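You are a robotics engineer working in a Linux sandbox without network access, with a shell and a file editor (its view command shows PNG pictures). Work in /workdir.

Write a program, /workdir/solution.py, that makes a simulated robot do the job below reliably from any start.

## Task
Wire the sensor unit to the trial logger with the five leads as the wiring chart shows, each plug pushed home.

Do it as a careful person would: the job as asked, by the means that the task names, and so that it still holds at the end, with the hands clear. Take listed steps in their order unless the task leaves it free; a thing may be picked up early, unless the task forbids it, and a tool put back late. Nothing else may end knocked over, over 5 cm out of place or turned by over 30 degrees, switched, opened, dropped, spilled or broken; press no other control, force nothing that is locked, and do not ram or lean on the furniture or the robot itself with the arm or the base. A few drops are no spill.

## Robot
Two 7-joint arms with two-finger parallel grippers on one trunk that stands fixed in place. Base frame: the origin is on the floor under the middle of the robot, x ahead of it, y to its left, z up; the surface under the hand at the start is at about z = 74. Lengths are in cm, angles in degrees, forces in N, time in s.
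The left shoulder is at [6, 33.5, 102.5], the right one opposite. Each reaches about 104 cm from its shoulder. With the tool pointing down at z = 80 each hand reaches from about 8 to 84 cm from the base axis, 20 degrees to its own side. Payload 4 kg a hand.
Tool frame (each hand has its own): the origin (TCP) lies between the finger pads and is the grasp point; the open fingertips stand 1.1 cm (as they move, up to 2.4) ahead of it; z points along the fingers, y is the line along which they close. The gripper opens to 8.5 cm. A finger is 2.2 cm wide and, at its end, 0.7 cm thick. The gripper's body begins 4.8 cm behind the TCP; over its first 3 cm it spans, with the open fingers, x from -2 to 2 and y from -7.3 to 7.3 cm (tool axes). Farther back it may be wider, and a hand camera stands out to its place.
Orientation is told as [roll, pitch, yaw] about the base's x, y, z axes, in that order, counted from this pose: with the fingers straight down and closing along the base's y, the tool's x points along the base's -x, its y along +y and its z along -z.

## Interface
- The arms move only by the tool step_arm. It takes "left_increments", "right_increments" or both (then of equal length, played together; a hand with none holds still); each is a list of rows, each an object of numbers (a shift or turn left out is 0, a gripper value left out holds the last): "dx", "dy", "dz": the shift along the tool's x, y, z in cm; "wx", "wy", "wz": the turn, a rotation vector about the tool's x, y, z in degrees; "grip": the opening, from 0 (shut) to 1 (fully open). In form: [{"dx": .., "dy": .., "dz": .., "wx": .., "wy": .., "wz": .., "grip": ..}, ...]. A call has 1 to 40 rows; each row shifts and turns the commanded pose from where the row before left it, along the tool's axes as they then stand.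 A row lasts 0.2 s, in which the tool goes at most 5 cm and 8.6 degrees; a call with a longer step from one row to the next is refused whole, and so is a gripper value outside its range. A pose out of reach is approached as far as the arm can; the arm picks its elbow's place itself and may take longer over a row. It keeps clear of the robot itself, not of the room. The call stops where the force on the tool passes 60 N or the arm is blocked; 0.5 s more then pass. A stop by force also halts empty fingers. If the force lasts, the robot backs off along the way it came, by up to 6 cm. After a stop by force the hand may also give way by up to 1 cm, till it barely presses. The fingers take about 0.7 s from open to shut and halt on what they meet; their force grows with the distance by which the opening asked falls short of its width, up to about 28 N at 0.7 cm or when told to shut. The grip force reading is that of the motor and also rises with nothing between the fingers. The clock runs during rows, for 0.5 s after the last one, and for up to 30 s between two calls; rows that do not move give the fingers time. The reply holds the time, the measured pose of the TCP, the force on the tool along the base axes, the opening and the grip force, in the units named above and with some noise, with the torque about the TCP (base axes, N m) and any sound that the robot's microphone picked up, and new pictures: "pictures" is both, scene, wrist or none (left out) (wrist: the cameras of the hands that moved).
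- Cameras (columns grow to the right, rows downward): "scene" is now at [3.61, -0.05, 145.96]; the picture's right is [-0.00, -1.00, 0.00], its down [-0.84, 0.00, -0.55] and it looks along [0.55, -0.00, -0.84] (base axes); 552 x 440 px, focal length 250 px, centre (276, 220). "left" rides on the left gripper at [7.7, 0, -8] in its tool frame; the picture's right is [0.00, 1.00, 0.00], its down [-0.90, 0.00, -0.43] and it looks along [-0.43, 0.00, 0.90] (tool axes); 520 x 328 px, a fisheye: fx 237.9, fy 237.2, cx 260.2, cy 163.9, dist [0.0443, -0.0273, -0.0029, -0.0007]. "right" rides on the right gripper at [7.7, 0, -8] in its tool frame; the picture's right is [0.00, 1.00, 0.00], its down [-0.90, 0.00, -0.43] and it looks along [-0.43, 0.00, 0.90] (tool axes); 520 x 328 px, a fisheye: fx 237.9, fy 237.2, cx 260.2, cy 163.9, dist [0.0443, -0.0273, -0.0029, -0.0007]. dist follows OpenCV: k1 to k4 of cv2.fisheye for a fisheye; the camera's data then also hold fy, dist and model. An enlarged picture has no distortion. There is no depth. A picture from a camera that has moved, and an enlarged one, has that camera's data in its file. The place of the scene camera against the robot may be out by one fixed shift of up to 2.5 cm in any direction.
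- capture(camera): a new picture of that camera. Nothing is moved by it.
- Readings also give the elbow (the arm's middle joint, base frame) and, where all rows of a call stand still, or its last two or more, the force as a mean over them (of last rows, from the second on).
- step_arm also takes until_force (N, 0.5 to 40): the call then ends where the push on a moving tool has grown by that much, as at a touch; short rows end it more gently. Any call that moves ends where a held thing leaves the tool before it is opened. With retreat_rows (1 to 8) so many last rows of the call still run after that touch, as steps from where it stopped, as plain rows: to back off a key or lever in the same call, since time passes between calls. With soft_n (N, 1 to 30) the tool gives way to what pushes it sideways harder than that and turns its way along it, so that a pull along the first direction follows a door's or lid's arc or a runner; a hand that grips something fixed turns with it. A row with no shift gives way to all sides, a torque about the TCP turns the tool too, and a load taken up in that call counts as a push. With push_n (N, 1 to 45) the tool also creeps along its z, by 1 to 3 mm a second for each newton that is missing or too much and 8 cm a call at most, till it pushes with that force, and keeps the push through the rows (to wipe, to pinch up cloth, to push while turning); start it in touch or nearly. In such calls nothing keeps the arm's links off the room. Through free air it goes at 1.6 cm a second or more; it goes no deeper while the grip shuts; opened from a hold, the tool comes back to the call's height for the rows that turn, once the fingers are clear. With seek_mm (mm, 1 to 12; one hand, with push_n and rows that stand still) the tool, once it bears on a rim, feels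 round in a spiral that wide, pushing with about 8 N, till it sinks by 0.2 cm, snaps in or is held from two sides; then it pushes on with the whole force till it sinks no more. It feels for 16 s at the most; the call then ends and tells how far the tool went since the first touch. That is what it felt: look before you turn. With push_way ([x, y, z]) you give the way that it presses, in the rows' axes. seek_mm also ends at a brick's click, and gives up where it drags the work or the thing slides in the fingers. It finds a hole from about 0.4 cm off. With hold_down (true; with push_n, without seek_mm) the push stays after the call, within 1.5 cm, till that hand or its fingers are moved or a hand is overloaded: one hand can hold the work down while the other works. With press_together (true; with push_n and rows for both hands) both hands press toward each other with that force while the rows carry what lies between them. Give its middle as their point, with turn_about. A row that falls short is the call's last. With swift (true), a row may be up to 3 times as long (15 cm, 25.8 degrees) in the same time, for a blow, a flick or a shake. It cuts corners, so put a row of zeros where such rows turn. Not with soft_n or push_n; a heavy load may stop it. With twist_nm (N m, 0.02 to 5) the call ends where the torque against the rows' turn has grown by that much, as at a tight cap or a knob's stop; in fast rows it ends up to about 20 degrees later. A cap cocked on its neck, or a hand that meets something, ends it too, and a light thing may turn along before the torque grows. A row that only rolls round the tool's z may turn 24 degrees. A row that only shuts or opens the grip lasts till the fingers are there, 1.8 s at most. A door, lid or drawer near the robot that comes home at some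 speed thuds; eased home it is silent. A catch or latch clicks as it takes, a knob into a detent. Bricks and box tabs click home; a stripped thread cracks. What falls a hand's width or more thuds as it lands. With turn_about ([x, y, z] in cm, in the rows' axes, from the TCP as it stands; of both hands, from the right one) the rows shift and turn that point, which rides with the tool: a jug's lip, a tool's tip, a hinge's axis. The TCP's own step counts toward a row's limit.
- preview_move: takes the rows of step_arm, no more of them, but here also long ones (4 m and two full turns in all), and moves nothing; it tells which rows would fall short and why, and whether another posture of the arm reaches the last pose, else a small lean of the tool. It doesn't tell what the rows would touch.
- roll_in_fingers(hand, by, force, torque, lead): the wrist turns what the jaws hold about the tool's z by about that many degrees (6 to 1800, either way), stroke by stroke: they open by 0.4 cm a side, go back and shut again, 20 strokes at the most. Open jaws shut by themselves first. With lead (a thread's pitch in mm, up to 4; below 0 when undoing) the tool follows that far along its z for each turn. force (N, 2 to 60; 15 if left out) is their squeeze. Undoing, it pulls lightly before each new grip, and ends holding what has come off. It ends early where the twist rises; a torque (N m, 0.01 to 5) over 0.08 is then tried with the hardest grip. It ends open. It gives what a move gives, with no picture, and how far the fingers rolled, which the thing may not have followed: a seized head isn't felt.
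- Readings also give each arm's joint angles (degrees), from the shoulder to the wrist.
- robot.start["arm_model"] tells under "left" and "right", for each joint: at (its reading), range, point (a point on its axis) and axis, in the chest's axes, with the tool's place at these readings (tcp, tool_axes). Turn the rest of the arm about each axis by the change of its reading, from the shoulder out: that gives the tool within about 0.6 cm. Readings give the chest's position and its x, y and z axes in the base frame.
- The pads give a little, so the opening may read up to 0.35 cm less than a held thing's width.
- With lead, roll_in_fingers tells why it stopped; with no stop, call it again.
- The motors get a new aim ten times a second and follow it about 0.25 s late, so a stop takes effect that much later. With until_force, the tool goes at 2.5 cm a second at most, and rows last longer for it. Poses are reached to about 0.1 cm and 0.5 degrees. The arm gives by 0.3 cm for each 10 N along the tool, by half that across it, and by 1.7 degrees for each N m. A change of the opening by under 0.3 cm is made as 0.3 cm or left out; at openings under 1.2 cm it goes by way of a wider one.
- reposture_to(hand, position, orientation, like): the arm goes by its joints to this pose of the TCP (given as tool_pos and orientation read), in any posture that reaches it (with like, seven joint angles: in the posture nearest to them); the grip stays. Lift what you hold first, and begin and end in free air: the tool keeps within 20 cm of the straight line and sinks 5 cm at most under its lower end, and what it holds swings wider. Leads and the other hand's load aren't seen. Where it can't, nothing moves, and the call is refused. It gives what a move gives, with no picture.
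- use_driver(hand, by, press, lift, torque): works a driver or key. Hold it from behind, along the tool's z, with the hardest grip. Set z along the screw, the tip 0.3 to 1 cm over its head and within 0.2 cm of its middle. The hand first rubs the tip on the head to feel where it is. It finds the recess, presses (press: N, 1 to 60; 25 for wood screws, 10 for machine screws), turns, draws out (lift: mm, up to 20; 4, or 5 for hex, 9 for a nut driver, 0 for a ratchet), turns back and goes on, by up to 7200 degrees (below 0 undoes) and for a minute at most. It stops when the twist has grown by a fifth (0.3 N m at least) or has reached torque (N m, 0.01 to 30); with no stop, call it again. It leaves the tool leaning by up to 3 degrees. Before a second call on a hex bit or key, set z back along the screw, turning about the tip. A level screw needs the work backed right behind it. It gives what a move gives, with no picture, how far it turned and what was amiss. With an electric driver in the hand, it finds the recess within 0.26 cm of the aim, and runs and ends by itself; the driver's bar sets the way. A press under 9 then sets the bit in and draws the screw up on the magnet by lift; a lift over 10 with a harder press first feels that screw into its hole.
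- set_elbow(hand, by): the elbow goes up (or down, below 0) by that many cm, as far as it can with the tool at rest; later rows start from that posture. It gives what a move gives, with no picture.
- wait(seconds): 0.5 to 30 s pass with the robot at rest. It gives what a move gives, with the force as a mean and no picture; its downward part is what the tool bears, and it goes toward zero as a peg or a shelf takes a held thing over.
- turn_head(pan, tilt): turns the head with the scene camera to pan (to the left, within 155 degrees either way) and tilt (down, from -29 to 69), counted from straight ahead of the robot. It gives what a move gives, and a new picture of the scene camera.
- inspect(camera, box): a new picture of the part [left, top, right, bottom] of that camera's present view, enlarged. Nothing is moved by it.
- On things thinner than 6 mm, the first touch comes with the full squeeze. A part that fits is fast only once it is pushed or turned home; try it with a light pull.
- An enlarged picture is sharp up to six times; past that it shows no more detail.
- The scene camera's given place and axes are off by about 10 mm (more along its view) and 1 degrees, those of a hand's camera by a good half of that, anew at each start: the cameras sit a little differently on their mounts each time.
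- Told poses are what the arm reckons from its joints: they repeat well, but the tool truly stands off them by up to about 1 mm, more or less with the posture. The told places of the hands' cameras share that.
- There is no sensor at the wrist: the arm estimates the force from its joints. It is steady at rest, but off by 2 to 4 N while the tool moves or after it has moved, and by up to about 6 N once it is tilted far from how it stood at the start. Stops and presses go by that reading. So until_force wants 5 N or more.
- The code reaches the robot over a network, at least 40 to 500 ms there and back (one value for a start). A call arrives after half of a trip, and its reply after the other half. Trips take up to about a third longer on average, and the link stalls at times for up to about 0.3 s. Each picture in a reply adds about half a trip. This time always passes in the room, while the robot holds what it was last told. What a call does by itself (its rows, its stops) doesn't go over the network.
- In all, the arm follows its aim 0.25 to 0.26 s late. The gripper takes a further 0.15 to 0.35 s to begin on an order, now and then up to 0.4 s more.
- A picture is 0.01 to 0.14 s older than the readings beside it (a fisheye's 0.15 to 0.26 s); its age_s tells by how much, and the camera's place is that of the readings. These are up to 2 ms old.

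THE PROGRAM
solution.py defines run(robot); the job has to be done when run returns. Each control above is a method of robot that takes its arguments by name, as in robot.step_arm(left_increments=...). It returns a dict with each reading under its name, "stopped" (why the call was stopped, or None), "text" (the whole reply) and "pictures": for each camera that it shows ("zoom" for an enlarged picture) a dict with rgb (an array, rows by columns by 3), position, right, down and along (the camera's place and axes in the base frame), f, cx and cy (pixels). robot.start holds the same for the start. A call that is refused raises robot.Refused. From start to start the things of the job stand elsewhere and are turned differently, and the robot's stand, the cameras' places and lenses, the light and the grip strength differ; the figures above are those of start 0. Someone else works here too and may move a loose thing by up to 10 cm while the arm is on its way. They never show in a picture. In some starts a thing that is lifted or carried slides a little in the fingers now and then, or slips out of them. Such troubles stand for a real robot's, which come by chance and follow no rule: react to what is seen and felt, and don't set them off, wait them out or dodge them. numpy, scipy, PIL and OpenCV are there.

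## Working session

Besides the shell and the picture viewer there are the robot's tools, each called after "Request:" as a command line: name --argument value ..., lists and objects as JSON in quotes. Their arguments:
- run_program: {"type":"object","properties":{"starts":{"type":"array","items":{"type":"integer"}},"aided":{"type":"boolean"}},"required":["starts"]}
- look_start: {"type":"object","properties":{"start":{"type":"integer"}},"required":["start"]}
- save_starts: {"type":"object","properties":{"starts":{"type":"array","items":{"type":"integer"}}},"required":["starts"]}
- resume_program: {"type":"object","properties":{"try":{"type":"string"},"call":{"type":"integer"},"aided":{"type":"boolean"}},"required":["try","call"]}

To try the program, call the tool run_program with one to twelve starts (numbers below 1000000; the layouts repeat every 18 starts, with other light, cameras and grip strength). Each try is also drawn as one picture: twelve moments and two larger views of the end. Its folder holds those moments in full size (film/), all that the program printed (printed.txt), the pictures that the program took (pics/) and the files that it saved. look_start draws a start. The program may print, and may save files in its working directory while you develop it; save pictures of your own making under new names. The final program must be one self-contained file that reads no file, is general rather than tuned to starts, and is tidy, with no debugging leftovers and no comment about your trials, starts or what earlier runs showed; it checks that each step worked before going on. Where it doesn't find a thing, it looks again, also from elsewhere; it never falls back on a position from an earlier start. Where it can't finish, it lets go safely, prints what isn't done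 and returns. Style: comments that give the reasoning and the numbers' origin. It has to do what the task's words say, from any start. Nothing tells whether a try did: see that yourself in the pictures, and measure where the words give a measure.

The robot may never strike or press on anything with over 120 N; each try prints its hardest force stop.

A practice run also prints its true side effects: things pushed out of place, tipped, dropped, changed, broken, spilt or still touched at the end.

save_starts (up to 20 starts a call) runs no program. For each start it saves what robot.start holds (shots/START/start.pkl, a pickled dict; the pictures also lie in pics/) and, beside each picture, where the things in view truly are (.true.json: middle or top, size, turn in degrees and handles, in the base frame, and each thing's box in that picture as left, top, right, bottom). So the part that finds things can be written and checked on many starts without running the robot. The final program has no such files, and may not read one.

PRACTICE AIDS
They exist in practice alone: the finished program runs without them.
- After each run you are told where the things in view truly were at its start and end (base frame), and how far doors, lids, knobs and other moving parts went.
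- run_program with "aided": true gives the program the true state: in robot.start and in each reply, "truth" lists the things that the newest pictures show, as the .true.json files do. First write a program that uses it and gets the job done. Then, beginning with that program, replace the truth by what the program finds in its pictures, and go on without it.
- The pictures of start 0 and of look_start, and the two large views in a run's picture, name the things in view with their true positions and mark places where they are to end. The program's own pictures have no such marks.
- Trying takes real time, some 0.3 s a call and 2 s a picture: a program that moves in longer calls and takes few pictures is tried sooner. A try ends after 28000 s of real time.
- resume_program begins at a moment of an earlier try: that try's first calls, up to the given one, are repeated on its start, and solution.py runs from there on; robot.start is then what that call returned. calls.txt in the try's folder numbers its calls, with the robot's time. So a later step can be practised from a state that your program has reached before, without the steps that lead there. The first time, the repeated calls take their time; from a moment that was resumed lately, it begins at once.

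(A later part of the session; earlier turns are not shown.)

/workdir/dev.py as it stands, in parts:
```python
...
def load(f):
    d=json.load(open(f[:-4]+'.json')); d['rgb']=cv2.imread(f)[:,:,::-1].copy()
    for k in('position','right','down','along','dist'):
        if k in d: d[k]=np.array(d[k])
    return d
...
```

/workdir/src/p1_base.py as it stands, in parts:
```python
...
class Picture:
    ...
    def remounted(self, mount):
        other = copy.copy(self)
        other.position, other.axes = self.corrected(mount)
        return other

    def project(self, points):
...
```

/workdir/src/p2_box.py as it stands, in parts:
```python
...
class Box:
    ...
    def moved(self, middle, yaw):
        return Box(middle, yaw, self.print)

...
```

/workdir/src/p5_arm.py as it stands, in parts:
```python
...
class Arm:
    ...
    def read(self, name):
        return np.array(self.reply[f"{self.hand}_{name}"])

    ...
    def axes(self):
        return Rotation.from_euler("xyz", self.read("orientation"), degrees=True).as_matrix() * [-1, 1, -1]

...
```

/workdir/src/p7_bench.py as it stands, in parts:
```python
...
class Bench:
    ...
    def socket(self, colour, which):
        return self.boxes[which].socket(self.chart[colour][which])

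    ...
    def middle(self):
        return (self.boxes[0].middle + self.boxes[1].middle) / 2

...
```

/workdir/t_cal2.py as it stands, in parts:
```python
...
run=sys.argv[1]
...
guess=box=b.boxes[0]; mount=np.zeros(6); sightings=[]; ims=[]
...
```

```bash
cd /workdir; cat src/p9_job.py; cat hooks.py; cat t_cal2.py
```

```text
# ---------------------------------------------------------------------------
# The order of work
# ---------------------------------------------------------------------------
class Job(Hands):
    def __init__(self, robot):
        super().__init__(robot)
        self.attempts = Counter()                  # by (what, colour, ...)
        self.field = None                          # the places at which plugs may be laid

    # --- Finding room for a plug ---------------------------------------------------------------
    def mark_field(self):
        """The leads lie on the table, so it reaches at least as far as they do."""
        plugs = np.array([plug.middle for colour in COLOURS for plug in self.table.plugs(colour)[:2]] + [self.middle])
        (near, right, _), (_, left, _) = plugs.min(0), plugs.max(0)
        self.field = corners_of(np.arange(near + 3, self.middle[0] - BOX_HALF_WIDTH, 1.5),
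                                np.arange(right - 3, left + 3, 1.5), [self.height + BARREL_RADIUS])

    def has_room(self, plug, spare):
        held = leaning_hold(plug.colour, 50.0)
        return self.fits(pose_holding(held, plug), opening_for(held) + 2 * spare)

    def is_crowded(self, plug):
        return self.table.crowding(plug) > 0.08    # cm^2, which is 0.2 cm of a cord

    def hindrance(self, plug, socket):
        """A cost for how a lead's second plug will fare while the first goes to that socket. The cord
        turns it away from the socket and drags it nearer, perhaps against a box."""
        away = (plug.middle - socket) * [1, 1, 0]
        drag = max(0, np.linalg.norm(away) - SLACK_REACH)
        left = Plug(plug.colour, plug.middle - drag * unit(away), unit(away) + (0.3 if drag else 1) * plug.axis)
        snags = self.gap(np.linspace(plug.middle, left.at(-3), 6)).min() < 2.5
        return drag / 2 + 40 * (not self.has_room(left, 1)) + 100 * snags

    def clear_places(self, colour, anchor, nearest, farthest, cost_of):
        """The best places for a plug, well apart, that leave room for the fingers. The cord comes
        from `anchor`; it is stiff, so it has to stay nearly in line or it would turn the plug back."""
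        room, places, kept = self.table.room(colour), [], []
        for middle, bend in itertools.product(self.field, (-24, -12, 0, 12, 24)):
            if nearest < level_distance(middle, anchor) < farthest:
                place = Plug(colour, middle, heading(azimuth_of(middle - anchor) + bend))
                short = np.maximum(0, [3.5, 3.5, 1.5] - self.table.along(room, place.at([-2, 0, 3.5])))
                if short[:2].max() < 1.3 and self.gap(place.at([-2, TIP])).min() > 4:
                    places.append((0.3 * abs(bend) + 6 * short.sum() + cost_of(place), place))
        for cost, place in sorted(places, key=first):
            if cost < np.inf and len(kept) < 14 and all(level_distance(place.at(3), other.at(3)) > 3 for other in kept):
                kept.append(place)
        return kept

    def lane_ends(self, colour):
        """Places for a plug at both ends of the three emptiest lanes across the table."""
        room, ys = self.table.room(colour), self.middle[1] + np.linspace(-26, 26, 27)
        lanes = [corners_of([x], ys, self.field[0, 2:]) for x in np.unique(self.field[:, 0])]
        lanes.sort(key=lambda lane: -np.minimum(self.table.along(room, lane), 4).mean() - min(self.gap(lane).min(), 12))
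        return [Plug(colour, lane[end], lane[end] - lane[-1 - end]) for lane in lanes[:3] for end in (0, -1)]

    def try_shift(self, plug, places, under=None):
        """Moves a plug to the first of the places to which a hand can bring it."""
        for place in places:
            plan = self.plan_shift(plug, place)
            if plan:
                self.shift(plug, place, plan, under)
                return True
        return False

    # --- Things to do with a lead; each returns whether it was possible -------------------------
    def tether(self, lead, which):
        """Where the cord of the plug for that box comes from."""
        other = lead.plugs.get(1 - which)
        return other.middle if other else self.socket(lead.colour, 1 - which) + 5 * UP

    def try_plugging(self, lead, which, plan):
        self.plug_in(lead.plugs[which], which, plan)
        return True

    def try_laying_anew(self, lead, which):
        """Moves a plug to a near place from which it can well be plugged in."""
        plug, anchor, socket = lead.plugs[which], self.tether(lead, which), self.socket(lead.colour, 1 - which)
        both = len(lead.plugs) == 2
        # A cord on the table is not shortened, as it would buckle toward the boxes.
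        reach = ((min(level_distance(plug.middle, anchor), LEAD_LENGTH - 2) - 1, LEAD_LENGTH + 3) if both
                 else (SLACK_REACH - 12, SLACK_REACH + 1))
        # A plug that has sprung back shows that its cord comes round something, such as other
        # plugs. Every second attempt therefore swings it about the sockets that it points from.
        pivot = anchor
        if not both and self.attempts["try_laying_anew", lead.colour, which] % 2 == 0:
            sockets = [box.socket(index) for box in self.boxes for index in range(5)]
            pivot = min(plug.at(-np.arange(10, SLACK_REACH)),
                        key=lambda point: min(level_distance(point, other) for other in sockets))
            reach = level_distance(plug.middle, pivot) + np.array([-5, 2])

        def cost_of(place):
            distance = level_distance(place.middle, plug.middle)
            if not 3 < distance < 30 or not self.has_room(place, 2):
                return np.inf
            # The arms take best what points sideways, and a slack cord would push the plug about.
            askew = abs(abs(azimuth_of(place.axis)) - 90)
            trouble = self.hindrance(place, socket) if both else max(0, 28 - level_distance(place.middle, anchor))
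            return distance + askew / 10 + trouble / 2

        ways = {}
        plans = ((self.plan_plugging(place, which, anchor, ways, (50.0, 60.0)), place)
                 for place in self.clear_places(lead.colour, pivot, *reach, cost_of))
        return self.try_shift(plug, (place for rank, (plan, place) in enumerate(plans)
                                     if plan and plan.cost < HANDY - 35 + 6 * rank))

    def try_freeing(self, lead, which):
        """Swings a cord out from under a box by one of its plugs, and draws it straight."""
        plug, anchor = lead.plugs[which], self.tether(lead, which)

        def cost_of(place):
            clearance = self.boxes[lead.under].distance(np.linspace(anchor, place.middle, 25)).min()
            return level_distance(place.middle, plug.middle) + 10 * max(0, 2.5 - clearance)

        places = self.clear_places(lead.colour, anchor, LEAD_LENGTH - 2, LEAD_LENGTH + 5, cost_of)
        return self.try_shift(plug, places, lead.under)

    def try_searching(self, _):
        self.look_closer()
        return True

    def try_laying_out(self, lead, which):
        """Starts afresh with a lead whose other plug has got where it cannot be seen or taken."""
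        colour, plug = lead.colour, lead.plugs.get(which)
        if plug:
            plan = self.plan_shift(plug, plug)
            if not plan:
                return False
            _, arm, held, route = plan
            resort = self.take(arm, route, held, plug)
        else:
            arm, held, resort = self.unplug(colour, which)
        self.lay_out(arm, held, self.lane_ends(colour), resort)
        self.attempts = Counter({key: count for key, count in self.attempts.items()
                                 if key[1] != colour or key[0] == "try_laying_out"})
        del self.setbacks[colour]
        return True

    # --- What comes next -----------------------------------------------------------------------
    def sight_lead(self, colour):
        """A cord under a box is freed while the boxes are still bare, and a begun lead is finished.
        Then those on top go first, so that none is dragged along, and of these the one nearest the
        robot, which makes room for laying the others anew."""
        free = [which for which in (0, 1) if (colour, which) not in self.plugged]
        leftward = self.boxes[0].middle - self.boxes[1].middle
        plugs = sorted(self.loose_plugs(colour)[:len(free)], key=lambda plug: -plug.middle @ leftward)
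        lateness, under = 0 if len(free) == 1 else 600, None
        if len(plugs) == 2:
            cord = self.table.trace(*plugs)
            # The feet stand a little way in from the walls. A cord that was behind one may still hug
            # it unseen, so it has to show clear of the box. One that was free cannot get behind one.
            if self.pinned.get(colour, True):
                under = self.table.box_over(cord, 0.8 if colour in self.pinned else -0.8)
                self.pinned[colour] = under is not None
            lateness = (-200 if under is not None
                        else 100 + 200 * self.table.is_covered(colour, cord) - self.gap(cord).mean())
        attempts = sum(count for (_, other, *_), count in self.attempts.items() if other == colour)
        lateness += 40 * self.setbacks[colour] + 80 * max(0, attempts - 9)
        return Lead(lateness, colour, dict(zip(free, plugs)), under)

    def fresh_starts(self, lead):
        """The last resort for a lead, in the form of `options`."""
        begun = [which for colour, which in self.plugged if colour == lead.colour]
        return [(10, self.try_laying_out, (which,)) for which in begun or lead.plugs]

    def options(self, lead):
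        """What might be done with a lead, as (cost, action, its arguments after the lead). Each earlier
        attempt at an action adds 30 to its cost."""
        colour, plugs, options = lead.colour, lead.plugs, []
        if lead.under is not None:
            return [(-self.boxes[lead.under].local(plug.middle)[1], self.try_freeing, (which,))
                    for which, plug in plugs.items()]
        if any(which not in plugs and (colour, which) not in self.plugged for which in (0, 1)):
            return [(0, self.try_searching, ())] + self.fresh_starts(lead)
        for which, plug in plugs.items():
            other = plugs.get(1 - which)
            awkward = self.is_crowded(plug) or not self.has_room(plug, 0)
            hindrance = self.hindrance(plug, self.socket(colour, 1 - which)) if other else 0
            options.append((38 - 8 * awkward - hindrance / 20, self.try_laying_anew, (which,)))
            plan = self.plan_plugging(plug, which, self.tether(lead, which), {})
            if plan:
                cost = (plan.cost / 20 + 70 * (plan.cost > HANDY) + 120 * self.is_crowded(plug)
                        + (self.hindrance(other, self.socket(colour, which)) if other else 0))
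                options.append((cost, self.try_plugging, (which, plan)))
        return options

    def advance(self, lead, options):
        """Does the best of the options that is possible and has not been tried five times."""
        left = []
        for cost, action, arguments in options:
            key = action.__name__, lead.colour, *arguments[:1]
            if self.attempts[key] < 5:
                left.append((cost + 30 * self.attempts[key], key, action, arguments))
        self.glimpsed = []                         # whatever is done now may move them
        for _, key, action, arguments in sorted(left, key=first):
            self.attempts[key] += 1
            try:
                if action(lead, *arguments):
                    return True
            except Trouble:
                self.setbacks[lead.colour] += 1
                raise
            self.attempts[key] -= 1
        return False

    def recheck(self):
        """Later work may have tugged at a plug. The head measures them all to about 0.2 cm, and a hand
        goes to see one that is in doubt. Returns whether there was such a one."""
        for which, box in enumerate(self.boxes):
            picture = self.head.enlarge(box.corners(2))
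            for colour in [colour for colour, k in self.plugged if k == which]:
                rise = measure_rise(picture, colour, self.socket(colour, which))
                allowed = 1 if self.plugged[colour, which] else 3
                doubtful = rise is None or abs(rise) > 0.22 or not self.plugged[colour, which]
                if doubtful and self.attempts["revisit", colour, which] < allowed:
                    self.attempts["revisit", colour, which] += 1
                    self.revisit(colour, which)
                    return True
        return False

    def step(self):
        """Does one thing; returns False when nothing is left that can be done."""
        leads = [self.sight_lead(colour) for colour in COLOURS if not {(colour, 0), (colour, 1)} <= set(self.plugged)]
        return any(self.advance(lead, choices(lead)) for choices in (self.options, self.fresh_starts)
                   for lead in sorted(leads, key=first)) or self.recheck()

    def withdraw(self):
        """Lets go, and takes both arms out of the head's view; the one nearer the robot goes first."""
        for arm in sorted(self.arms, key=lambda arm: arm.pose[0]):
            if arm.read("finger_force") > 2:
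                arm.grip(arm.read("width") + 1.2)
            if not arm.is_at(arm.rest_pose):
                self.rest(arm)

    def attempt(self, action, *arguments):
        """The action's result, or None if it went wrong. Either way the hands end up clear."""
        try:
            return action(*arguments)
        except (Trouble, self.robot.Refused) as trouble:
            print(f"Setback: {trouble}.")
            return None
        finally:
            self.withdraw()

    def work(self):
        for arm in self.arms:                      # out to the side at the height at which they start
            arm.move(np.r_[arm.rest_pose[0] - 6, arm.side * 45, arm.pose[2:]])
        self.withdraw()
        # The head's picture spans 83 degrees: from the top of the chart to the table's near edge.
        for pan, tilt in ((0, 52), (0, 52), (8, 47), (-8, 56)):
            if self.chart is None:
                self.attempt(self.survey, pan, tilt)
        if self.chart is None:
            return
        self.mark_field()
        most = 0
        while self.attempt(self.step) is not False:
            if len(self.plugged) > most:           # the cords now lie otherwise, so what failed may work
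                most = len(self.plugged)
                self.attempts.clear()
                self.setbacks.clear()
            self.look()

    def report(self):
        if self.chart is None:
            print("Not done: the boxes and the wiring chart could not be made out, so no lead is in.")
            return
        for colour, (which, name) in itertools.product(COLOURS, enumerate(("sensor unit", "trial logger"))):
            if not self.plugged.get((colour, which)):
                state = "home in" if (colour, which) in self.plugged else "in"
                print(f"Not done: the {colour} lead is not {state} the {name}.")


def run(robot):
    job = Job(robot)
    try:
        job.work()
    finally:
        job.report()


# ======================= development hooks =======================
import time as _time, traceback as _tb, json as _json
_LOG = open("log.txt", "w")
def log(*a):
    print(*a, file=_LOG, flush=True)
def _f(v):
    if isinstance(v, Plug): return f"<{v.colour} {np.round(v.middle,2).tolist()} az{azimuth_of(v.axis):.1f} el{elevation_of(v.axis):.1f}>"
    if isinstance(v, Box): return f"<box {np.round(v.middle,2).tolist()} {v.yaw:.1f}>"
    if isinstance(v, Lead): return f"L({v.lateness:.0f} {v.colour} {_f(v.plugs)} {v.under})"
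    if callable(v) and hasattr(v, "__name__"): return v.__name__
    if isinstance(v, list) and v and all(isinstance(x, np.ndarray) and x.size == 7 for x in v): return _f(v[-1]) + "v" * (len(v) - 1)
    if isinstance(v, Arm): return v.hand
    if isinstance(v, (Picture, Plan)): return "."
    if isinstance(v, np.ndarray): return str(np.round(v, 2).tolist() if v.size != 7 else np.round(v).astype(int).tolist()).replace(' ', '') if v.size < 8 else "arr"
    if isinstance(v, (list, tuple)): return "[" + " ".join(_f(x) for x in v[:12]) + "]"
    if isinstance(v, dict) and any(isinstance(k, tuple) for k in v): return "{}"
    if isinstance(v, dict): return "{" + " ".join(f"{k}:{_f(x)}" for k, x in v.items()) + "}"
    if isinstance(v, (float, np.floating)): return f"{v:.2f}"
    return str(v)
_LIMIT = 720
class _Spy:
    def __init__(s, robot):
        s._r = robot; s.start = robot.start; s.Refused = robot.Refused; s.n = 0; s.p = 0; s.colour = "?"
    def __getattr__(s, name):
        def call(**k):
            try: r = getattr(s._r, name)(**k)
            except s.Refused as e:
                log("   REFUSED", name, e); raise
            s.n += 1
            if s.n > _LIMIT: raise RuntimeError('call limit')
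            s.p = s.p + len(r.get("pictures") or {})
            hand = k.get("hand") or next((h for h in SIDE if h + "_increments" in k), None)
            extra = [l for l in r["text"].split("\n") if l and not l.startswith(("left_", "right_", "chest", "head", "clock", "left j", "right j"))]
            if r.get("stopped"): extra.insert(0, "[S:" + str(r["stopped"])[-60:] + "]")
            if name == "preview_move": log(f"   #{s.n} preview {hand}", r["text"][:130].replace("\n", " "))
            elif hand:
                if k.get(hand + "_increments") != [{}] or len(k) > 1:
                    o = r[hand + "_orientation"]
                    log(f"   #{s.n} {name[:4]} t{r['clock']} {hand[0]} {r[hand+'_tool_pos']} o{o[1]},{o[2]} F{r[hand+'_contact_force']} w{r[hand+'_width']}/{r[hand+'_finger_force']} q{np.round(r[hand+'_joint angles']).astype(int).tolist()}".replace(", ", ","), " | ".join(extra)[:260])
            else: log(f"   #{s.n} {name} {k.get('camera','')} pic{s.p}")
            for t in r.get("truth") or []:
                if "plug" in t["name"] and t["name"].startswith(getattr(s, "colour", "?")) and t["foot_top_z"][1] > 76 and hand and name != "preview_move" and k.get(hand + "_increments") != [{}]:
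                    log("        true", t["centre"], "tilt", t.get("tilt"))
            return r
        return call
def _wrap(owner, name, before=False):
    f = owner[name] if isinstance(owner, dict) else getattr(owner, name)
    static = not isinstance(owner, dict) and any(isinstance(vars(c).get(name), staticmethod) for c in owner.__mro__)
    def g(*a, **k):
        if before: log(">>", name, _f([x for x in a if not isinstance(x, (Job, Table)) and not hasattr(x, "__next__")]))
        try: r = f(*a, **k)
        except Trouble as e:
            log("!!", name, e); raise
        if r is not None or not before: log("  =", name, _f(r))
        return r
    g.__name__ = name
    if isinstance(owner, dict): owner[name] = g
    else: setattr(owner, name, staticmethod(g) if static else g)
for _n in ("solve_sightings", "fit_plug", "read_chart", "measure_rise", "follow_box"): _wrap(globals(), _n)
for _n in """rest find_boxes calibrate_hand calibrate_head study_chart survey look look_closer sight_box take lay_down enter_socket push rake
 see_home leave_socket plug_in reach_socket revisit unplug shift tip_box try_laying_anew try_freeing try_searching try_laying_out
 lay_out recheck""".split(): _wrap(Job, _n, True)
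for _n in "measure_hold refine_box sight_lead sight_plug clear_places".split(): _wrap(Job, _n)
_opt = Job.options
def _opt2(self, lead):
    r = _opt(self, lead)
    log("  = options", lead.colour, " ".join(f"{a.__name__[4:]}{x[0] if x else ''}:{c:.0f}" for c, a, x in r),
        "crowd", _f([self.table.crowding(p) for p in lead.plugs.values()]))
    return r
Job.options = _opt2
_take = Job.take
def _take2(self, arm, p, plug, *a):
    self.robot.colour = plug.colour
    return _take(self, arm, p, plug, *a)
Job.take = _take2
_run = run
def run(robot):
    t = _time.time()
    try: _run(_Spy(robot))
    except Exception:
        log(_tb.format_exc()); print(_tb.format_exc()[-200:])
    log("real", _time.time() - t, "cpu", _time.process_time())
from replay import *
import sys,time
class H:
    def __init__(s,fs): s.fs=list(fs); s.mount=np.zeros(6)
    def enlarge(s,p): return Picture(load(s.fs.pop(0)),s.mount)
run=sys.argv[1]
fs=[f for f in sorted(glob.glob(f'/workdir/runs/{run}/pics/*.png'),key=lambda f:(int(f.split('/')[-1].split('_')[0]),f)) if '/000_' not in f]
b=Bench.__new__(Bench); b.height=74.0; b.head=H(fs[1:3]); b.find_boxes()
print(b.head.mount,[(x.middle.round(2),round(x.yaw,1)) for x in b.boxes])
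guess=box=b.boxes[0]; mount=np.zeros(6); sightings=[]; ims=[]
for f in fs[3:7]:
    picture=Picture(load(f),mount)
    seen, match = max((track_box([picture], box.moved(box.middle + rise * UP, box.yaw), 7, 4.5) for rise in np.arange(-2, 2.1, 0.5)), key=lambda result: result[1])
    new = [(picture, 0, index, pixel) for index, pixel in sight_rings(picture, seen)]
    sightings+=new
    mount,(box,),miss=solve_sightings(sightings, [guess], np.zeros(6), [0.6, 0.6, 0.9, 0.6, 0.6, 0.6], [3, 3, 0.2, 3])
    print(f[-12:],seen.middle.round(2),round(seen.yaw,1),round(match,2),len(new),'|',mount.round(2),box.middle.round(2),round(box.yaw,1),round(miss,2))
    print('   ',[np.round(p.remounted(mount).project(box.socket(i))-px,1).tolist() for p,_,i,px in sightings])
    im=cv2.resize(cv2.imread(f),None,fx=2,fy=2)
    for _,_,i,px in new: cv2.circle(im,tuple(int(v) for v in (px+.5)*2),2,(0,255,0),-1)
    ims.append(im)
cv2.imwrite('v/a.png',np.vstack([np.hstack(ims[:2]),np.hstack(ims[2:])]))
def solve(S,extra,prior=3):
    def mis(x):
        b=guess.moved(guess.middle+x[6:9],guess.yaw+x[9]); out=[]
        for p,_,i,px in S:
            q=p.remounted(x[:6])
            if extra:
                q.focal=p.focal*(1+x[10]/100); q.centre=p.centre+x[11:13]
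            out.append(q.project(b.socket(i))-px)
        return np.array(out)
    r=least_squares(lambda x:np.r_[mis(x).ravel()/0.2,x/prior/3],np.zeros(13))
    print(extra,r.x.round(2),(guess.middle+r.x[6:9]).round(2),round(guess.yaw+r.x[9],1),np.linalg.norm(mis(r.x),axis=1).round(1).tolist())
solve(sightings,0);solve(sightings,1)
for k in range(4): solve(sightings[:5*k]+sightings[5*k+5:],0)
for f in fs[3:7]: print(open(f[:-4]+'.json').read()[:170],load(f)['age_s'])
```

```bash
cd /workdir; python3 t_cal2.py 032_start51311; cat runs/032_start51311/printed.txt; head -60 runs/032_start51311/calls.txt | cut -c1-220
```

```text
[-0. -0. -2. -0. -0. -0.] [(array([53.56, 16.23, 78.81]), -96.6), (array([54.64, -8.48, 78.84]), -84.9)]
020_left.png [55.08 18.23 79.31] -96.1 0.87 5 | [-0.06  0.12  0.55  0.16  0.04 -0.02] [55.   18.1  78.84] -96.2 0.05
    [[-0.0, 0.1], [0.0, 0.0], [-0.0, -0.0], [0.0, -0.0], [-0.0, 0.0]]
024_left.png [55.17 18.43 78.84] -96.2 0.88 5 | [ 0.36 -0.03  0.43  0.57 -0.13 -0.  ] [55.49 18.07 78.83] -96.2 0.12
    [[-0.0, 0.2], [-0.0, 0.2], [-0.1, 0.1], [0.0, -0.1], [0.0, -0.3], [0.0, -0.0], [-0.1, -0.1], [-0.1, -0.1], [-0.0, -0.0], [0.2, 0.2]]
028_left.png [55.56 18.26 78.33] -96.7 0.88 5 | [ 0.07  0.07  0.63  0.32 -0.57  0.63] [55.4  18.18 78.55] -95.7 0.28
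    [[0.1, 0.4], [0.2, 0.1], [0.1, -0.2], [0.2, -0.6], [0.2, -0.8], [0.3, 0.1], [0.1, 0.1], [-0.1, 0.0], [-0.2, 0.0], [-0.2, 0.1], [0.2, -0.5], [0.1, -0.2], [-0.1, 0.1], [-0.4, 0.4], [-0.7, 0.7]]
032_left.png [55.97 18.65 78.55] -96.1 0.86 5 | [-0.36  0.3  -0.06 -0.31 -1.25  1.34] [55.19 18.29 79.22] -95.0 1.0
    [[-0.6, -0.0], [-0.4, -0.8], [-0.3, -1.5], [-0.1, -2.0], [0.1, -2.3], [0.3, 0.4], [0.2, 0.4], [0.0, 0.2], [-0.1, 0.1], [-0.2, 0.1], [1.8, 1.3], [2.0, 1.6], [1.7, 1.8], [1.2, 2.2], [0.7, 2.5], [0.0, -0.2], [-0.0, -0.3], [-0.5, -0.3], [-1.1, -0.4], [-1.7, -0.5]]
0 [-0.67  0.07 -0.09  0.44 -2.2   3.98  1.61  2.01  0.36  4.6   0.    0.
  0.  ] [55.17 18.24 79.17] -92.0 [1.3, 1.0, 1.2, 1.6, 2.1, 0.8, 1.1, 0.9, 0.3, 0.6, 1.5, 1.5, 1.5, 1.5, 1.5, 0.8, 0.2, 1.1, 1.7, 2.1]
1 [-0.62  0.16 -1.11 -1.51 -3.53  3.95  1.58  2.01  0.41  4.54  4.65  7.07
 -7.  ] [55.14 18.24 79.22] -92.1 [1.1, 1.1, 1.2, 1.4, 1.6, 0.7, 1.3, 1.0, 0.2, 0.7, 1.3, 1.5, 1.6, 1.6, 1.6, 0.7, 0.5, 1.1, 1.5, 2.2]
0 [-0.54  0.35 -0.84  0.39 -1.39  1.83  1.3   1.94  1.08  2.18  0.    0.
  0.  ] [54.86 18.17 79.89] -94.5 [0.5, 0.5, 0.2, 0.3, 0.8, 0.4, 0.4, 0.2, 0.1, 0.4, 0.3, 0.3, 0.1, 0.2, 0.6]
0 [-0.9  -0.82 -0.62  2.94 -1.35  2.55  1.15  1.56  0.66  3.02  0.    0.
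  0.  ] [54.71 17.8  79.48] -93.6 [0.3, 0.4, 0.3, 0.3, 1.4, 1.1, 0.9, 0.5, 0.2, 0.6, 0.9, 0.6, 0.3, 0.4, 0.8]
0 [-0.67  0.04  0.34 -0.09 -2.31  1.6   1.82  2.16  0.03  1.9   0.    0.
  0.  ] [55.39 18.39 78.84] -94.7 [1.1, 0.4, 0.2, 0.9, 1.3, 0.1, 0.3, 0.3, 0.1, 0.5, 0.3, 0.5, 0.5, 0.1, 1.3]
0 [-0.15 -0.01  0.55  0.6  -1.18  3.15  1.79  1.95 -0.17  3.48  0.    0.
  0.  ] [55.36 18.18 78.64] -93.2 [0.5, 0.3, 0.1, 0.5, 0.8, 0.1, 0.2, 0.2, 0.1, 0.3, 0.5, 0.1, 0.2, 0.5, 0.5]
{"position": [53.65, 12.16, 103.4], "right": [1.0, 0.0032, -0.002], "down": [0.0029, -0.9869, -0.1613], "along": [-0.0024, 0.1613, -0.9869], "f": 237.9, "cx": 260.2, "cy" 0.198
{"position": [53.91, 17.04, 97.77], "right": [0.6441, -0.7649, 0.0011], "down": [-0.7624, -0.6421, -0.0799], "along": [0.0618, 0.0506, -0.9968], "f": 237.9, "cx": 260.2,  0.188
{"position": [45.89, 23.57, 97.77], "right": [0.5004, 0.8658, -0.001], "down": [0.746, -0.4306, 0.508], "along": [0.4394, -0.2549, -0.8613], "f": 237.9, "cx": 260.2, "cy" 0.178
{"position": [41.66, 16.87, 90.05], "right": [-0.0865, 0.9962, 0.004], "down": [0.6353, 0.052, 0.7705], "along": [0.7674, 0.0692, -0.6374], "f": 237.9, "cx": 260.2, "cy": 0.186
Setback: a box moved while it was measured.
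Setback: a box moved while it was measured.
Setback: a box moved while it was measured.
Setback: a box moved while it was measured.
Not done: the boxes and the wiring chart could not be made out, so no lead is in.
1 2.0 s step_arm
2 4.7 s step_arm
3 9.6 s reposture_to
4 13.3 s reposture_to
5 15.2 s reposture_to
6 20.1 s reposture_to
7 23.8 s reposture_to
8 25.6 s reposture_to
9 26.8 s turn_head
10 26.9 s inspect
11 32.8 s inspect
12 34.4 s step_arm
13 38.9 s reposture_to
14 39.6 s step_arm
15 39.7 s capture
16 43.2 s reposture_to
17 44.0 s step_arm
18 44.0 s capture
19 49.3 s reposture_to
20 50.0 s step_arm
21 50.1 s capture
22 55.7 s reposture_to
23 56.5 s step_arm
24 56.5 s capture
25 65.5 s reposture_to
26 66.5 s turn_head
27 66.6 s inspect
28 72.3 s inspect
29 73.9 s step_arm
30 78.3 s reposture_to
31 79.0 s step_arm
32 79.1 s capture
33 82.6 s reposture_to
34 83.3 s step_arm
35 83.4 s capture
36 88.4 s reposture_to
37 89.2 s step_arm
38 89.2 s capture
39 94.8 s reposture_to
40 95.5 s step_arm
41 95.6 s capture
42 97.2 s step_arm
43 105.2 s reposture_to
44 106.4 s turn_head
45 106.5 s inspect
46 111.5 s inspect
47 113.2 s step_arm
48 117.6 s reposture_to
49 118.5 s step_arm
50 118.5 s capture
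51 121.9 s reposture_to
52 122.6 s step_arm
53 122.7 s capture
54 127.8 s reposture_to
55 128.6 s step_arm
56 128.6 s capture
57 134.2 s reposture_to
58 134.9 s step_arm
59 135.0 s capture
60 136.3 s step_arm
```

```bash
cd /workdir; cat runs/032_start44103/printed.txt; grep -n -i "stop\|block" runs/032_start44103/calls.txt | head -20; sed -n 1,5p runs/032_start44103/calls.txt | cut -c1-300
```

```text
Setback: the right arm was stopped on its way.
Setback: the right arm was stopped on its way.
Setback: the right arm was stopped on its way.
Setback: the right arm was stopped on its way.
1 1.8 s step_arm
2 5.5 s step_arm
3 10.7 s reposture_to
4 14.8 s reposture_to
5 16.9 s reposture_to
```

```bash
cd /workdir; cat >> t_cal2.py <<'E'
print('free rings')
def solve2(S):
    def mis(x):
        P=np.array([guess.socket(i) for i in range(5)])+x[6:].reshape(5,3)
        return np.array([p.remounted(x[:6]).project(P[i])-px for p,_,i,px in S])
    r=least_squares(lambda x:np.r_[mis(x).ravel()/0.2,x[:6]/0.7,x[6:]/5],np.zeros(21))
    P=np.array([guess.socket(i) for i in range(5)])+r.x[6:].reshape(5,3)
    print(r.x[:6].round(2)); print(P.round(2)); print(np.linalg.norm(np.diff(P,axis=0),axis=1).round(3)); print(np.linalg.norm(mis(r.x),axis=1).round(1).tolist())
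solve2(sightings)
E
python3 t_cal2.py 032_start51311 | tail -9
```

```text
free rings
[-0.97 -0.42 -1.06  1.95 -2.98  8.44]
[[54.93 26.7  78.7 ]
 [55.05 22.49 78.92]
 [55.19 18.29 79.13]
 [55.34 14.08 79.33]
 [55.48  9.86 79.54]]
[4.212 4.205 4.22  4.228]
[1.0, 0.9, 1.1, 1.1, 0.8, 1.0, 0.8, 0.4, 0.2, 0.5, 1.2, 1.3, 1.1, 0.9, 1.3, 0.3, 0.5, 0.9, 1.1, 0.8]
```

Request:
save_starts --starts '[51311]'

```text
shots/51311: start.pkl, pics/000_scene.true.json, pics/000_right.true.json, pics/000_left.true.json
```

```bash
cd /workdir; python3 -c "
import json
for t in json.load(open('shots/51311/pics/000_scene.true.json')): print(json.dumps(t)[:330])
"; python3 t_cal2.py 032_start51311 >/dev/null
```

```text
"time_s"
"things"
```

View /workdir/v/a.png

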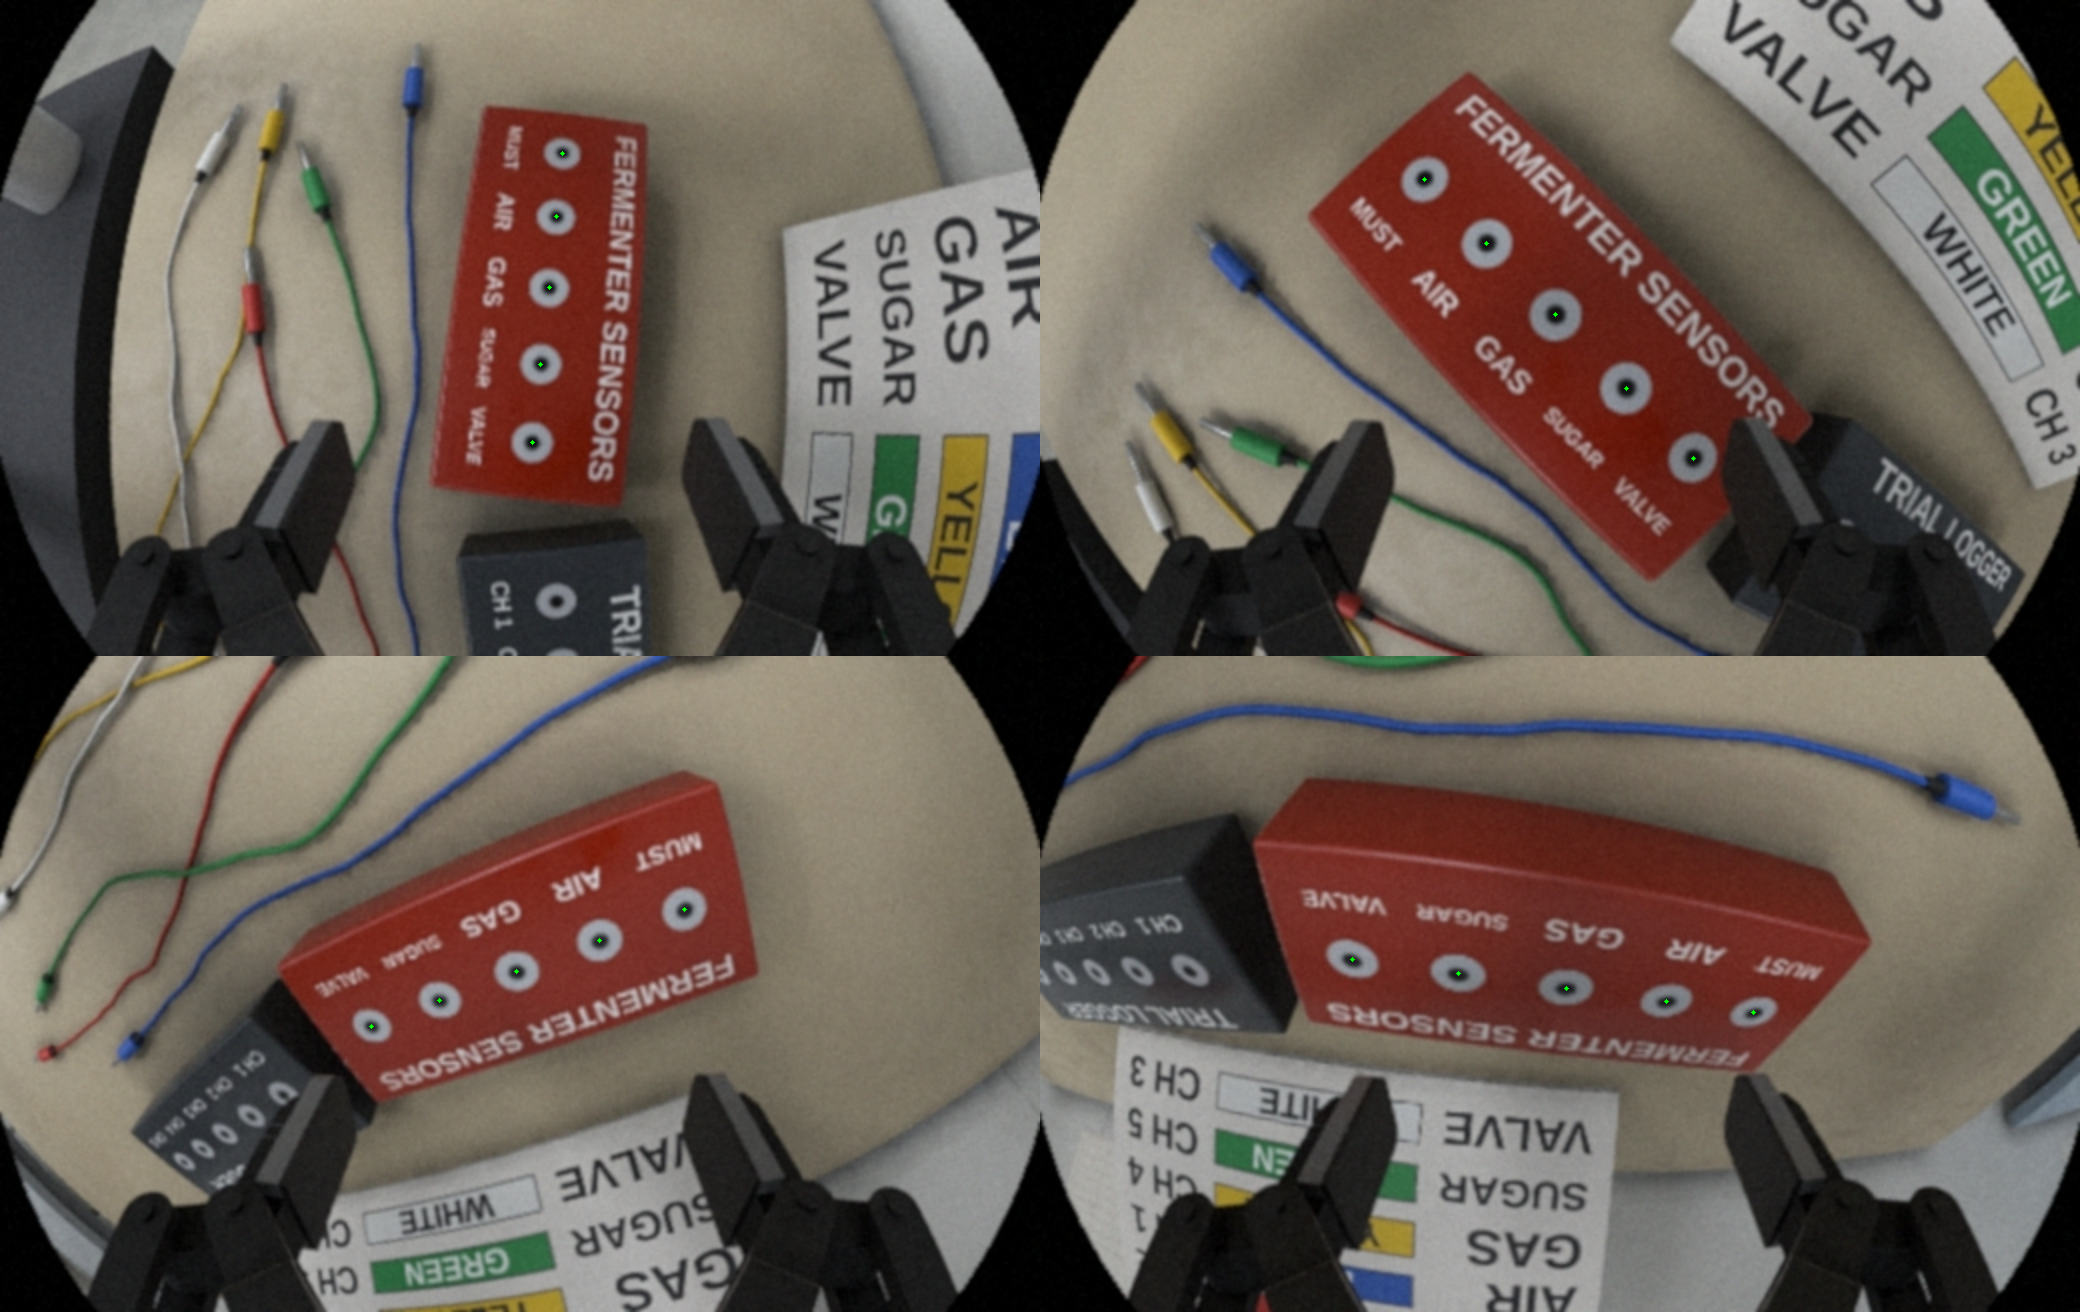

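```bash
cd /workdir; python3 -c "
import json
for t in json.load(open('shots/51311/pics/000_scene.true.json'))['things']: print(json.dumps(t)[:300])
"
cat >> t_cal2.py <<'E'
print('per view errors, true box')
import json
T=[t for t in json.load(open('shots/%s/pics/000_scene.true.json'%run.split('start')[1]))['things'] if 'sensor' in t['name'] and 'plug' not in t['name']][0]
print(T)
E
python3 t_cal2.py 032_start51311 | tail -2; python3 - <<'E'
import pickle,numpy as np
s=pickle.load(open('/workdir/shots/51311/start.pkl','rb'))
print(s['text'][:1200])
print({k:v for k,v in s['pictures']['left'].items() if k!='rgb'})
E
```

```text
{"name": "red lead", "centre": [42.1, -5.2, 74.3], "corners": [[36.9, 15.3, 74.7], [42.2, -26.3, 74.7], [42.2, -26.3, 74.7], [36.9, 15.3, 74.7]], "top_z": 74.7, "box": [255, 223, 378, 237]}
{"name": "red plug", "centre": [36.1, 18.6, 74.7], "size": [1.4, 1.4, 7.2], "yaw": -167.0, "tilt": 90, "foot_top_z": [73.9, 75.5], "box": [234, 233, 255, 238]}
{"name": "red plug", "centre": [41.4, -29.6, 74.7], "size": [1.4, 1.4, 7.2], "yaw": -14.0, "tilt": 90, "foot_top_z": [73.9, 75.5], "box": [378, 236, 400, 245]}
{"name": "blue lead", "centre": [47.0, 9.8, 74.3], "corners": [[46.6, 31.3, 74.7], [47.5, -11.7, 74.7], [47.5, -11.7, 74.7], [46.6, 31.3, 74.7]], "top_z": 74.7, "box": [218, 205, 335, 218]}
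{"name": "blue plug", "centre": [46.5, 34.7, 74.7], "size": [1.4, 1.4, 7.2], "yaw": -179.0, "tilt": 90, "foot_top_z": [73.9, 75.5], "box": [199, 202, 218, 207]}
{"name": "blue plug", "centre": [47.6, -15.1, 74.7], "size": [1.4, 1.4, 7.2], "yaw": 2.0, "tilt": 90, "foot_top_z": [73.9, 75.5], "box": [335, 216, 355, 221]}
{"name": "yellow lead", "centre": [30.8, 8.3, 74.3], "corners": [[25.5, -12.1, 74.7], [25.5, -12.1, 74.7], [35.5, 28.8, 74.7], [35.5, 28.8, 74.7]], "top_z": 74.7, "box": [216, 233, 334, 280]}
{"name": "yellow plug", "centre": [35.6, 32.2, 74.7], "size": [1.4, 1.4, 7.2], "yaw": 177.0, "tilt": 90, "foot_top_z": [73.9, 75.5], "box": [196, 229, 216, 235]}
{"name": "yellow plug", "centre": [25.3, -15.5, 74.7], "size": [1.4, 1.4, 7.2], "yaw": -4.0, "tilt": 90, "foot_top_z": [73.9, 75.5], "box": [334, 278, 357, 286]}
{"name": "green lead", "centre": [41.1, 3.5, 74.4], "corners": [[37.8, -17.2, 74.7], [37.8, -17.2, 74.7], [41.2, 23.6, 74.7], [41.2, 23.6, 74.7]], "top_z": 74.7, "box": [235, 215, 351, 246]}
{"name": "green plug", "centre": [39.8, 26.7, 74.7], "size": [1.4, 1.4, 7.2], "yaw": 26.0, "tilt": 90, "foot_top_z": [73.9, 75.5], "box": [214, 220, 235, 226]}
{"name": "green plug", "centre": [38.1, -20.6, 74.7], "size": [1.4, 1.4, 7.2], "yaw": -176.0, "tilt": 90, "foot_top_z": [73.9, 75.5], "box": [350, 243, 373, 248]}
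{"name": "white lead", "centre": [29.7, 6.7, 74.4], "corners": [[29.4, 27.9, 74.7], [30.1, -14.6, 74.7], [30.1, -14.6, 74.7], [29.4, 27.9, 74.7]], "top_z": 74.7, "box": [213, 250, 342, 267]}
{"name": "white plug", "centre": [30.6, 31.0, 74.7], "size": [1.4, 1.4, 7.2], "yaw": 158.0, "tilt": 90, "foot_top_z": [73.9, 75.5], "box": [197, 240, 214, 251]}
{"name": "white plug", "centre": [29.4, -17.9, 74.7], "size": [1.4, 1.4, 7.2], "yaw": -13.0, "tilt": 90, "foot_top_z": [73.9, 75.5], "box": [342, 265, 365, 275]}
{"name": "trial logger", "centre": [56.5, -6.8, 76.4], "size": [22.0, 10.0, 4.8], "yaw": -85.0, "tilt": 0, "foot_top_z": [74.0, 78.8], "box": [293, 177, 357, 209]}
[1.0, 0.9, 1.1, 1.1, 0.8, 1.0, 0.8, 0.4, 0.2, 0.5, 1.2, 1.3, 1.1, 0.9, 1.3, 0.3, 0.5, 0.9, 1.1, 0.8]
per view errors, true box
clock: 0.0
left_tool_pos: [47.51, 26.43, 103.19]
left_orientation: [0.0, -0.4, 0.3]
left_contact_force: [0.0, 0.0, 0.0]
left_torque: [0.0, 0.0, 0.0]
left_width: 8.53
left_finger_force: 0.0
left_joint angles: [-19.8, 20.7, -40.4, 89.1, 13.8, 74.9, 157.4]
left_elbow: [19.42, 38.5, 141.99]
right_tool_pos: [52.63, -13.28, 101.47]
right_orientation: [0.1, 0.0, 0.1]
right_contact_force: [0.0, 0.0, 0.0]
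right_torque: [0.0, 0.0, 0.0]
right_width: 8.53
right_finger_force: 0.2
right_joint angles: [0.7, 33.7, -39.6, 73.6, 20.9, 79.8, 141.0]
right_elbow: [29.02, -33.41, 137.72]
chest position: [-0.0, 0.0, 102.49]
chest axes: [[1.0, 0.0004, 0.0], [-0.0004, 1.0, 0.0], [0.0, 0.0, 1.0]]
head pan, tilt: [8.7, 60.5]
{'position': array([ 39.78,  26.34, 111.16]), 'right': array([-3.4e-03,  1.0e+00, -2.0e-04]), 'down': array([0.899 , 0.0032, 0.438 ]), 'along': array([ 0.438 ,  0.0013, -0.899 ]), 'f': 237.9, 'cx': 260.2, 'cy': 163.9, 'fy': 237.2, 'dist': array([ 0.0443, -0.0273, -0.0029, -0.0007]), 'model': 'fisheye', 'age_s': 0.174}Traceback (most recent call last):
  File "/workdir/t_cal2.py", line 48, in <module>
    T=[t for t in json.load(open('shots/%s/pics/000_scene.true.json'%run.split('start')[1]))['things'] if 'sensor' in t['name'] and 'plug' not in t['name']][0]
      ~~~~~~~~~~~~~~~~~~~~~~~~~~~~~~~~~~~~~~~~~~~~~~~~~~~~~~~~~~~~~~~~~~~~~~~~~~~~~~~~~~~~~~~~~~~~~~~~~~~~~~~~~~~~~~~~~~~~~~~~~~~~~~~~~~~~~~~~~~~~~~~~~~~~~~^^^
IndexError: list index out of range
```

```bash
cd /workdir; python3 - <<'E'
import re
s=open('t_cal2.py').read()
s=s[:s.index("print('per view errors")]
s+='''print('per view errors, true box')
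def solve3(S,sp,sr,box=None):
    views=list(dict.fromkeys(id(p) for p,*_ in S))
    def mis(x):
        b=(box or guess); b=b.moved(b.middle+x[6:9]*([3,3,.2] if box is None else [.05,.05,.02]),b.yaw+x[9]*(3 if box is None else .4))
        out=[]
        for p,_,i,px in S:
            q=p.remounted(x[:6]*[.6,.6,.9,.6,.6,.6]); e=x[10+6*views.index(id(p)):][:6]
            R=Rotation.from_rotvec(e[3:]*sr,degrees=True).as_matrix(); tcp=q.position+[0,0,0]
            q.position=q.position+e[:3]*sp; q.axes=q.axes@R.T
            out.append(q.project(b.socket(i))-px)
        return np.array(out),b
    r=least_squares(lambda x:np.r_[mis(x)[0].ravel()/0.15,x],np.zeros(10+6*len(views)))
    m,b=mis(r.x)
    print('cost',round(r.cost,1),'mount',(r.x[:6]*[.6,.6,.9,.6,.6,.6]).round(2),b.middle.round(2),round(b.yaw,1),'miss',np.median(np.linalg.norm(m,axis=1)).round(2))
    print((r.x[10:].reshape(-1,6)*[sp,sp,sp,sr,sr,sr]).round(2))
solve3(sightings,.1,.1); solve3(sightings,.3,.3)
solve3(sightings,.1,.1,guess.moved(np.array([55.5,17.64,78.8]),-97.0))
solve3(sightings,.3,.3,guess.moved(np.array([55.5,17.64,78.8]),-97.0))
'''
open('t_cal2.py','w').write(s)
E
python3 t_cal2.py 032_start51311 | sed -n '/per view/,$p'; grep -l fermenter shots/51311/pics/*.json; python3 -c "
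import json,glob
for f in glob.glob('/workdir/shots/51311/pics/*.true.json'):
  for t in json.load(open(f))['things']:
    if 'plug' not in t['name'] and 'lead' not in t['name']: print(f[-20:],json.dumps(t)[:300])
"
```

```text
per view errors, true box
cost 16.6 mount [-0.05 -0.08  0.19  0.62 -0.59  1.31] [55.31 18.25 78.96] -95.1 miss 0.05
[[ 0.06  0.15 -0.2   0.03 -0.02 -0.03]
 [-0.02 -0.02 -0.07  0.01  0.01 -0.11]
 [ 0.11  0.06  0.16 -0.05 -0.06  0.11]
 [-0.15 -0.2   0.07 -0.09  0.02  0.01]]
cost 4.5 mount [ 0.05 -0.07  0.28  0.52 -0.28  0.75] [55.33 18.23 78.86] -95.7 miss 0.02
[[ 0.09  0.11 -0.23  0.03 -0.03 -0.12]
 [-0.02 -0.01 -0.08 -0.16  0.02 -0.18]
 [ 0.11  0.08  0.15 -0.14 -0.04  0.18]
 [-0.19 -0.21  0.05 -0.28  0.05  0.08]]
cost 57.4 mount [-0.03  0.07  0.36  0.63 -0.4   0.76] [55.44 17.88 78.81] -95.7 miss 0.07
[[ 0.2  -0.04 -0.14 -0.03 -0.08 -0.11]
 [ 0.21 -0.29 -0.05 -0.1  -0.07 -0.18]
 [ 0.07 -0.13  0.08 -0.11 -0.03  0.07]
 [-0.24 -0.51 -0.08 -0.27  0.08 -0.02]]
cost 11.6 mount [ 0.06  0.19  0.37  0.52 -0.03  0.1 ] [55.49 17.68 78.8 ] -96.4 miss 0.03
[[ 0.26 -0.15 -0.14 -0.02 -0.11 -0.29]
 [ 0.33 -0.38 -0.03 -0.35 -0.08 -0.32]
 [ 0.08 -0.22  0.03 -0.23 -0.01  0.1 ]
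 [-0.26 -0.63 -0.12 -0.56  0.13 -0.04]]
/000_scene.true.json {"name": "trial logger", "centre": [56.5, -6.8, 76.4], "size": [22.0, 10.0, 4.8], "yaw": -85.0, "tilt": 0, "foot_top_z": [74.0, 78.8], "box": [293, 177, 357, 209]}
/000_right.true.json {"name": "trial logger", "centre": [56.5, -6.8, 76.4], "size": [22.0, 10.0, 4.8], "yaw": -85.0, "tilt": 0, "foot_top_z": [74.0, 78.8], "box": [226, 94, 382, 175]}
s/000_left.true.json {"name": "trial logger", "centre": [56.5, -6.8, 76.4], "size": [22.0, 10.0, 4.8], "yaw": -85.0, "tilt": 0, "foot_top_z": [74.0, 78.8], "box": [41, 130, 142, 200]}
```

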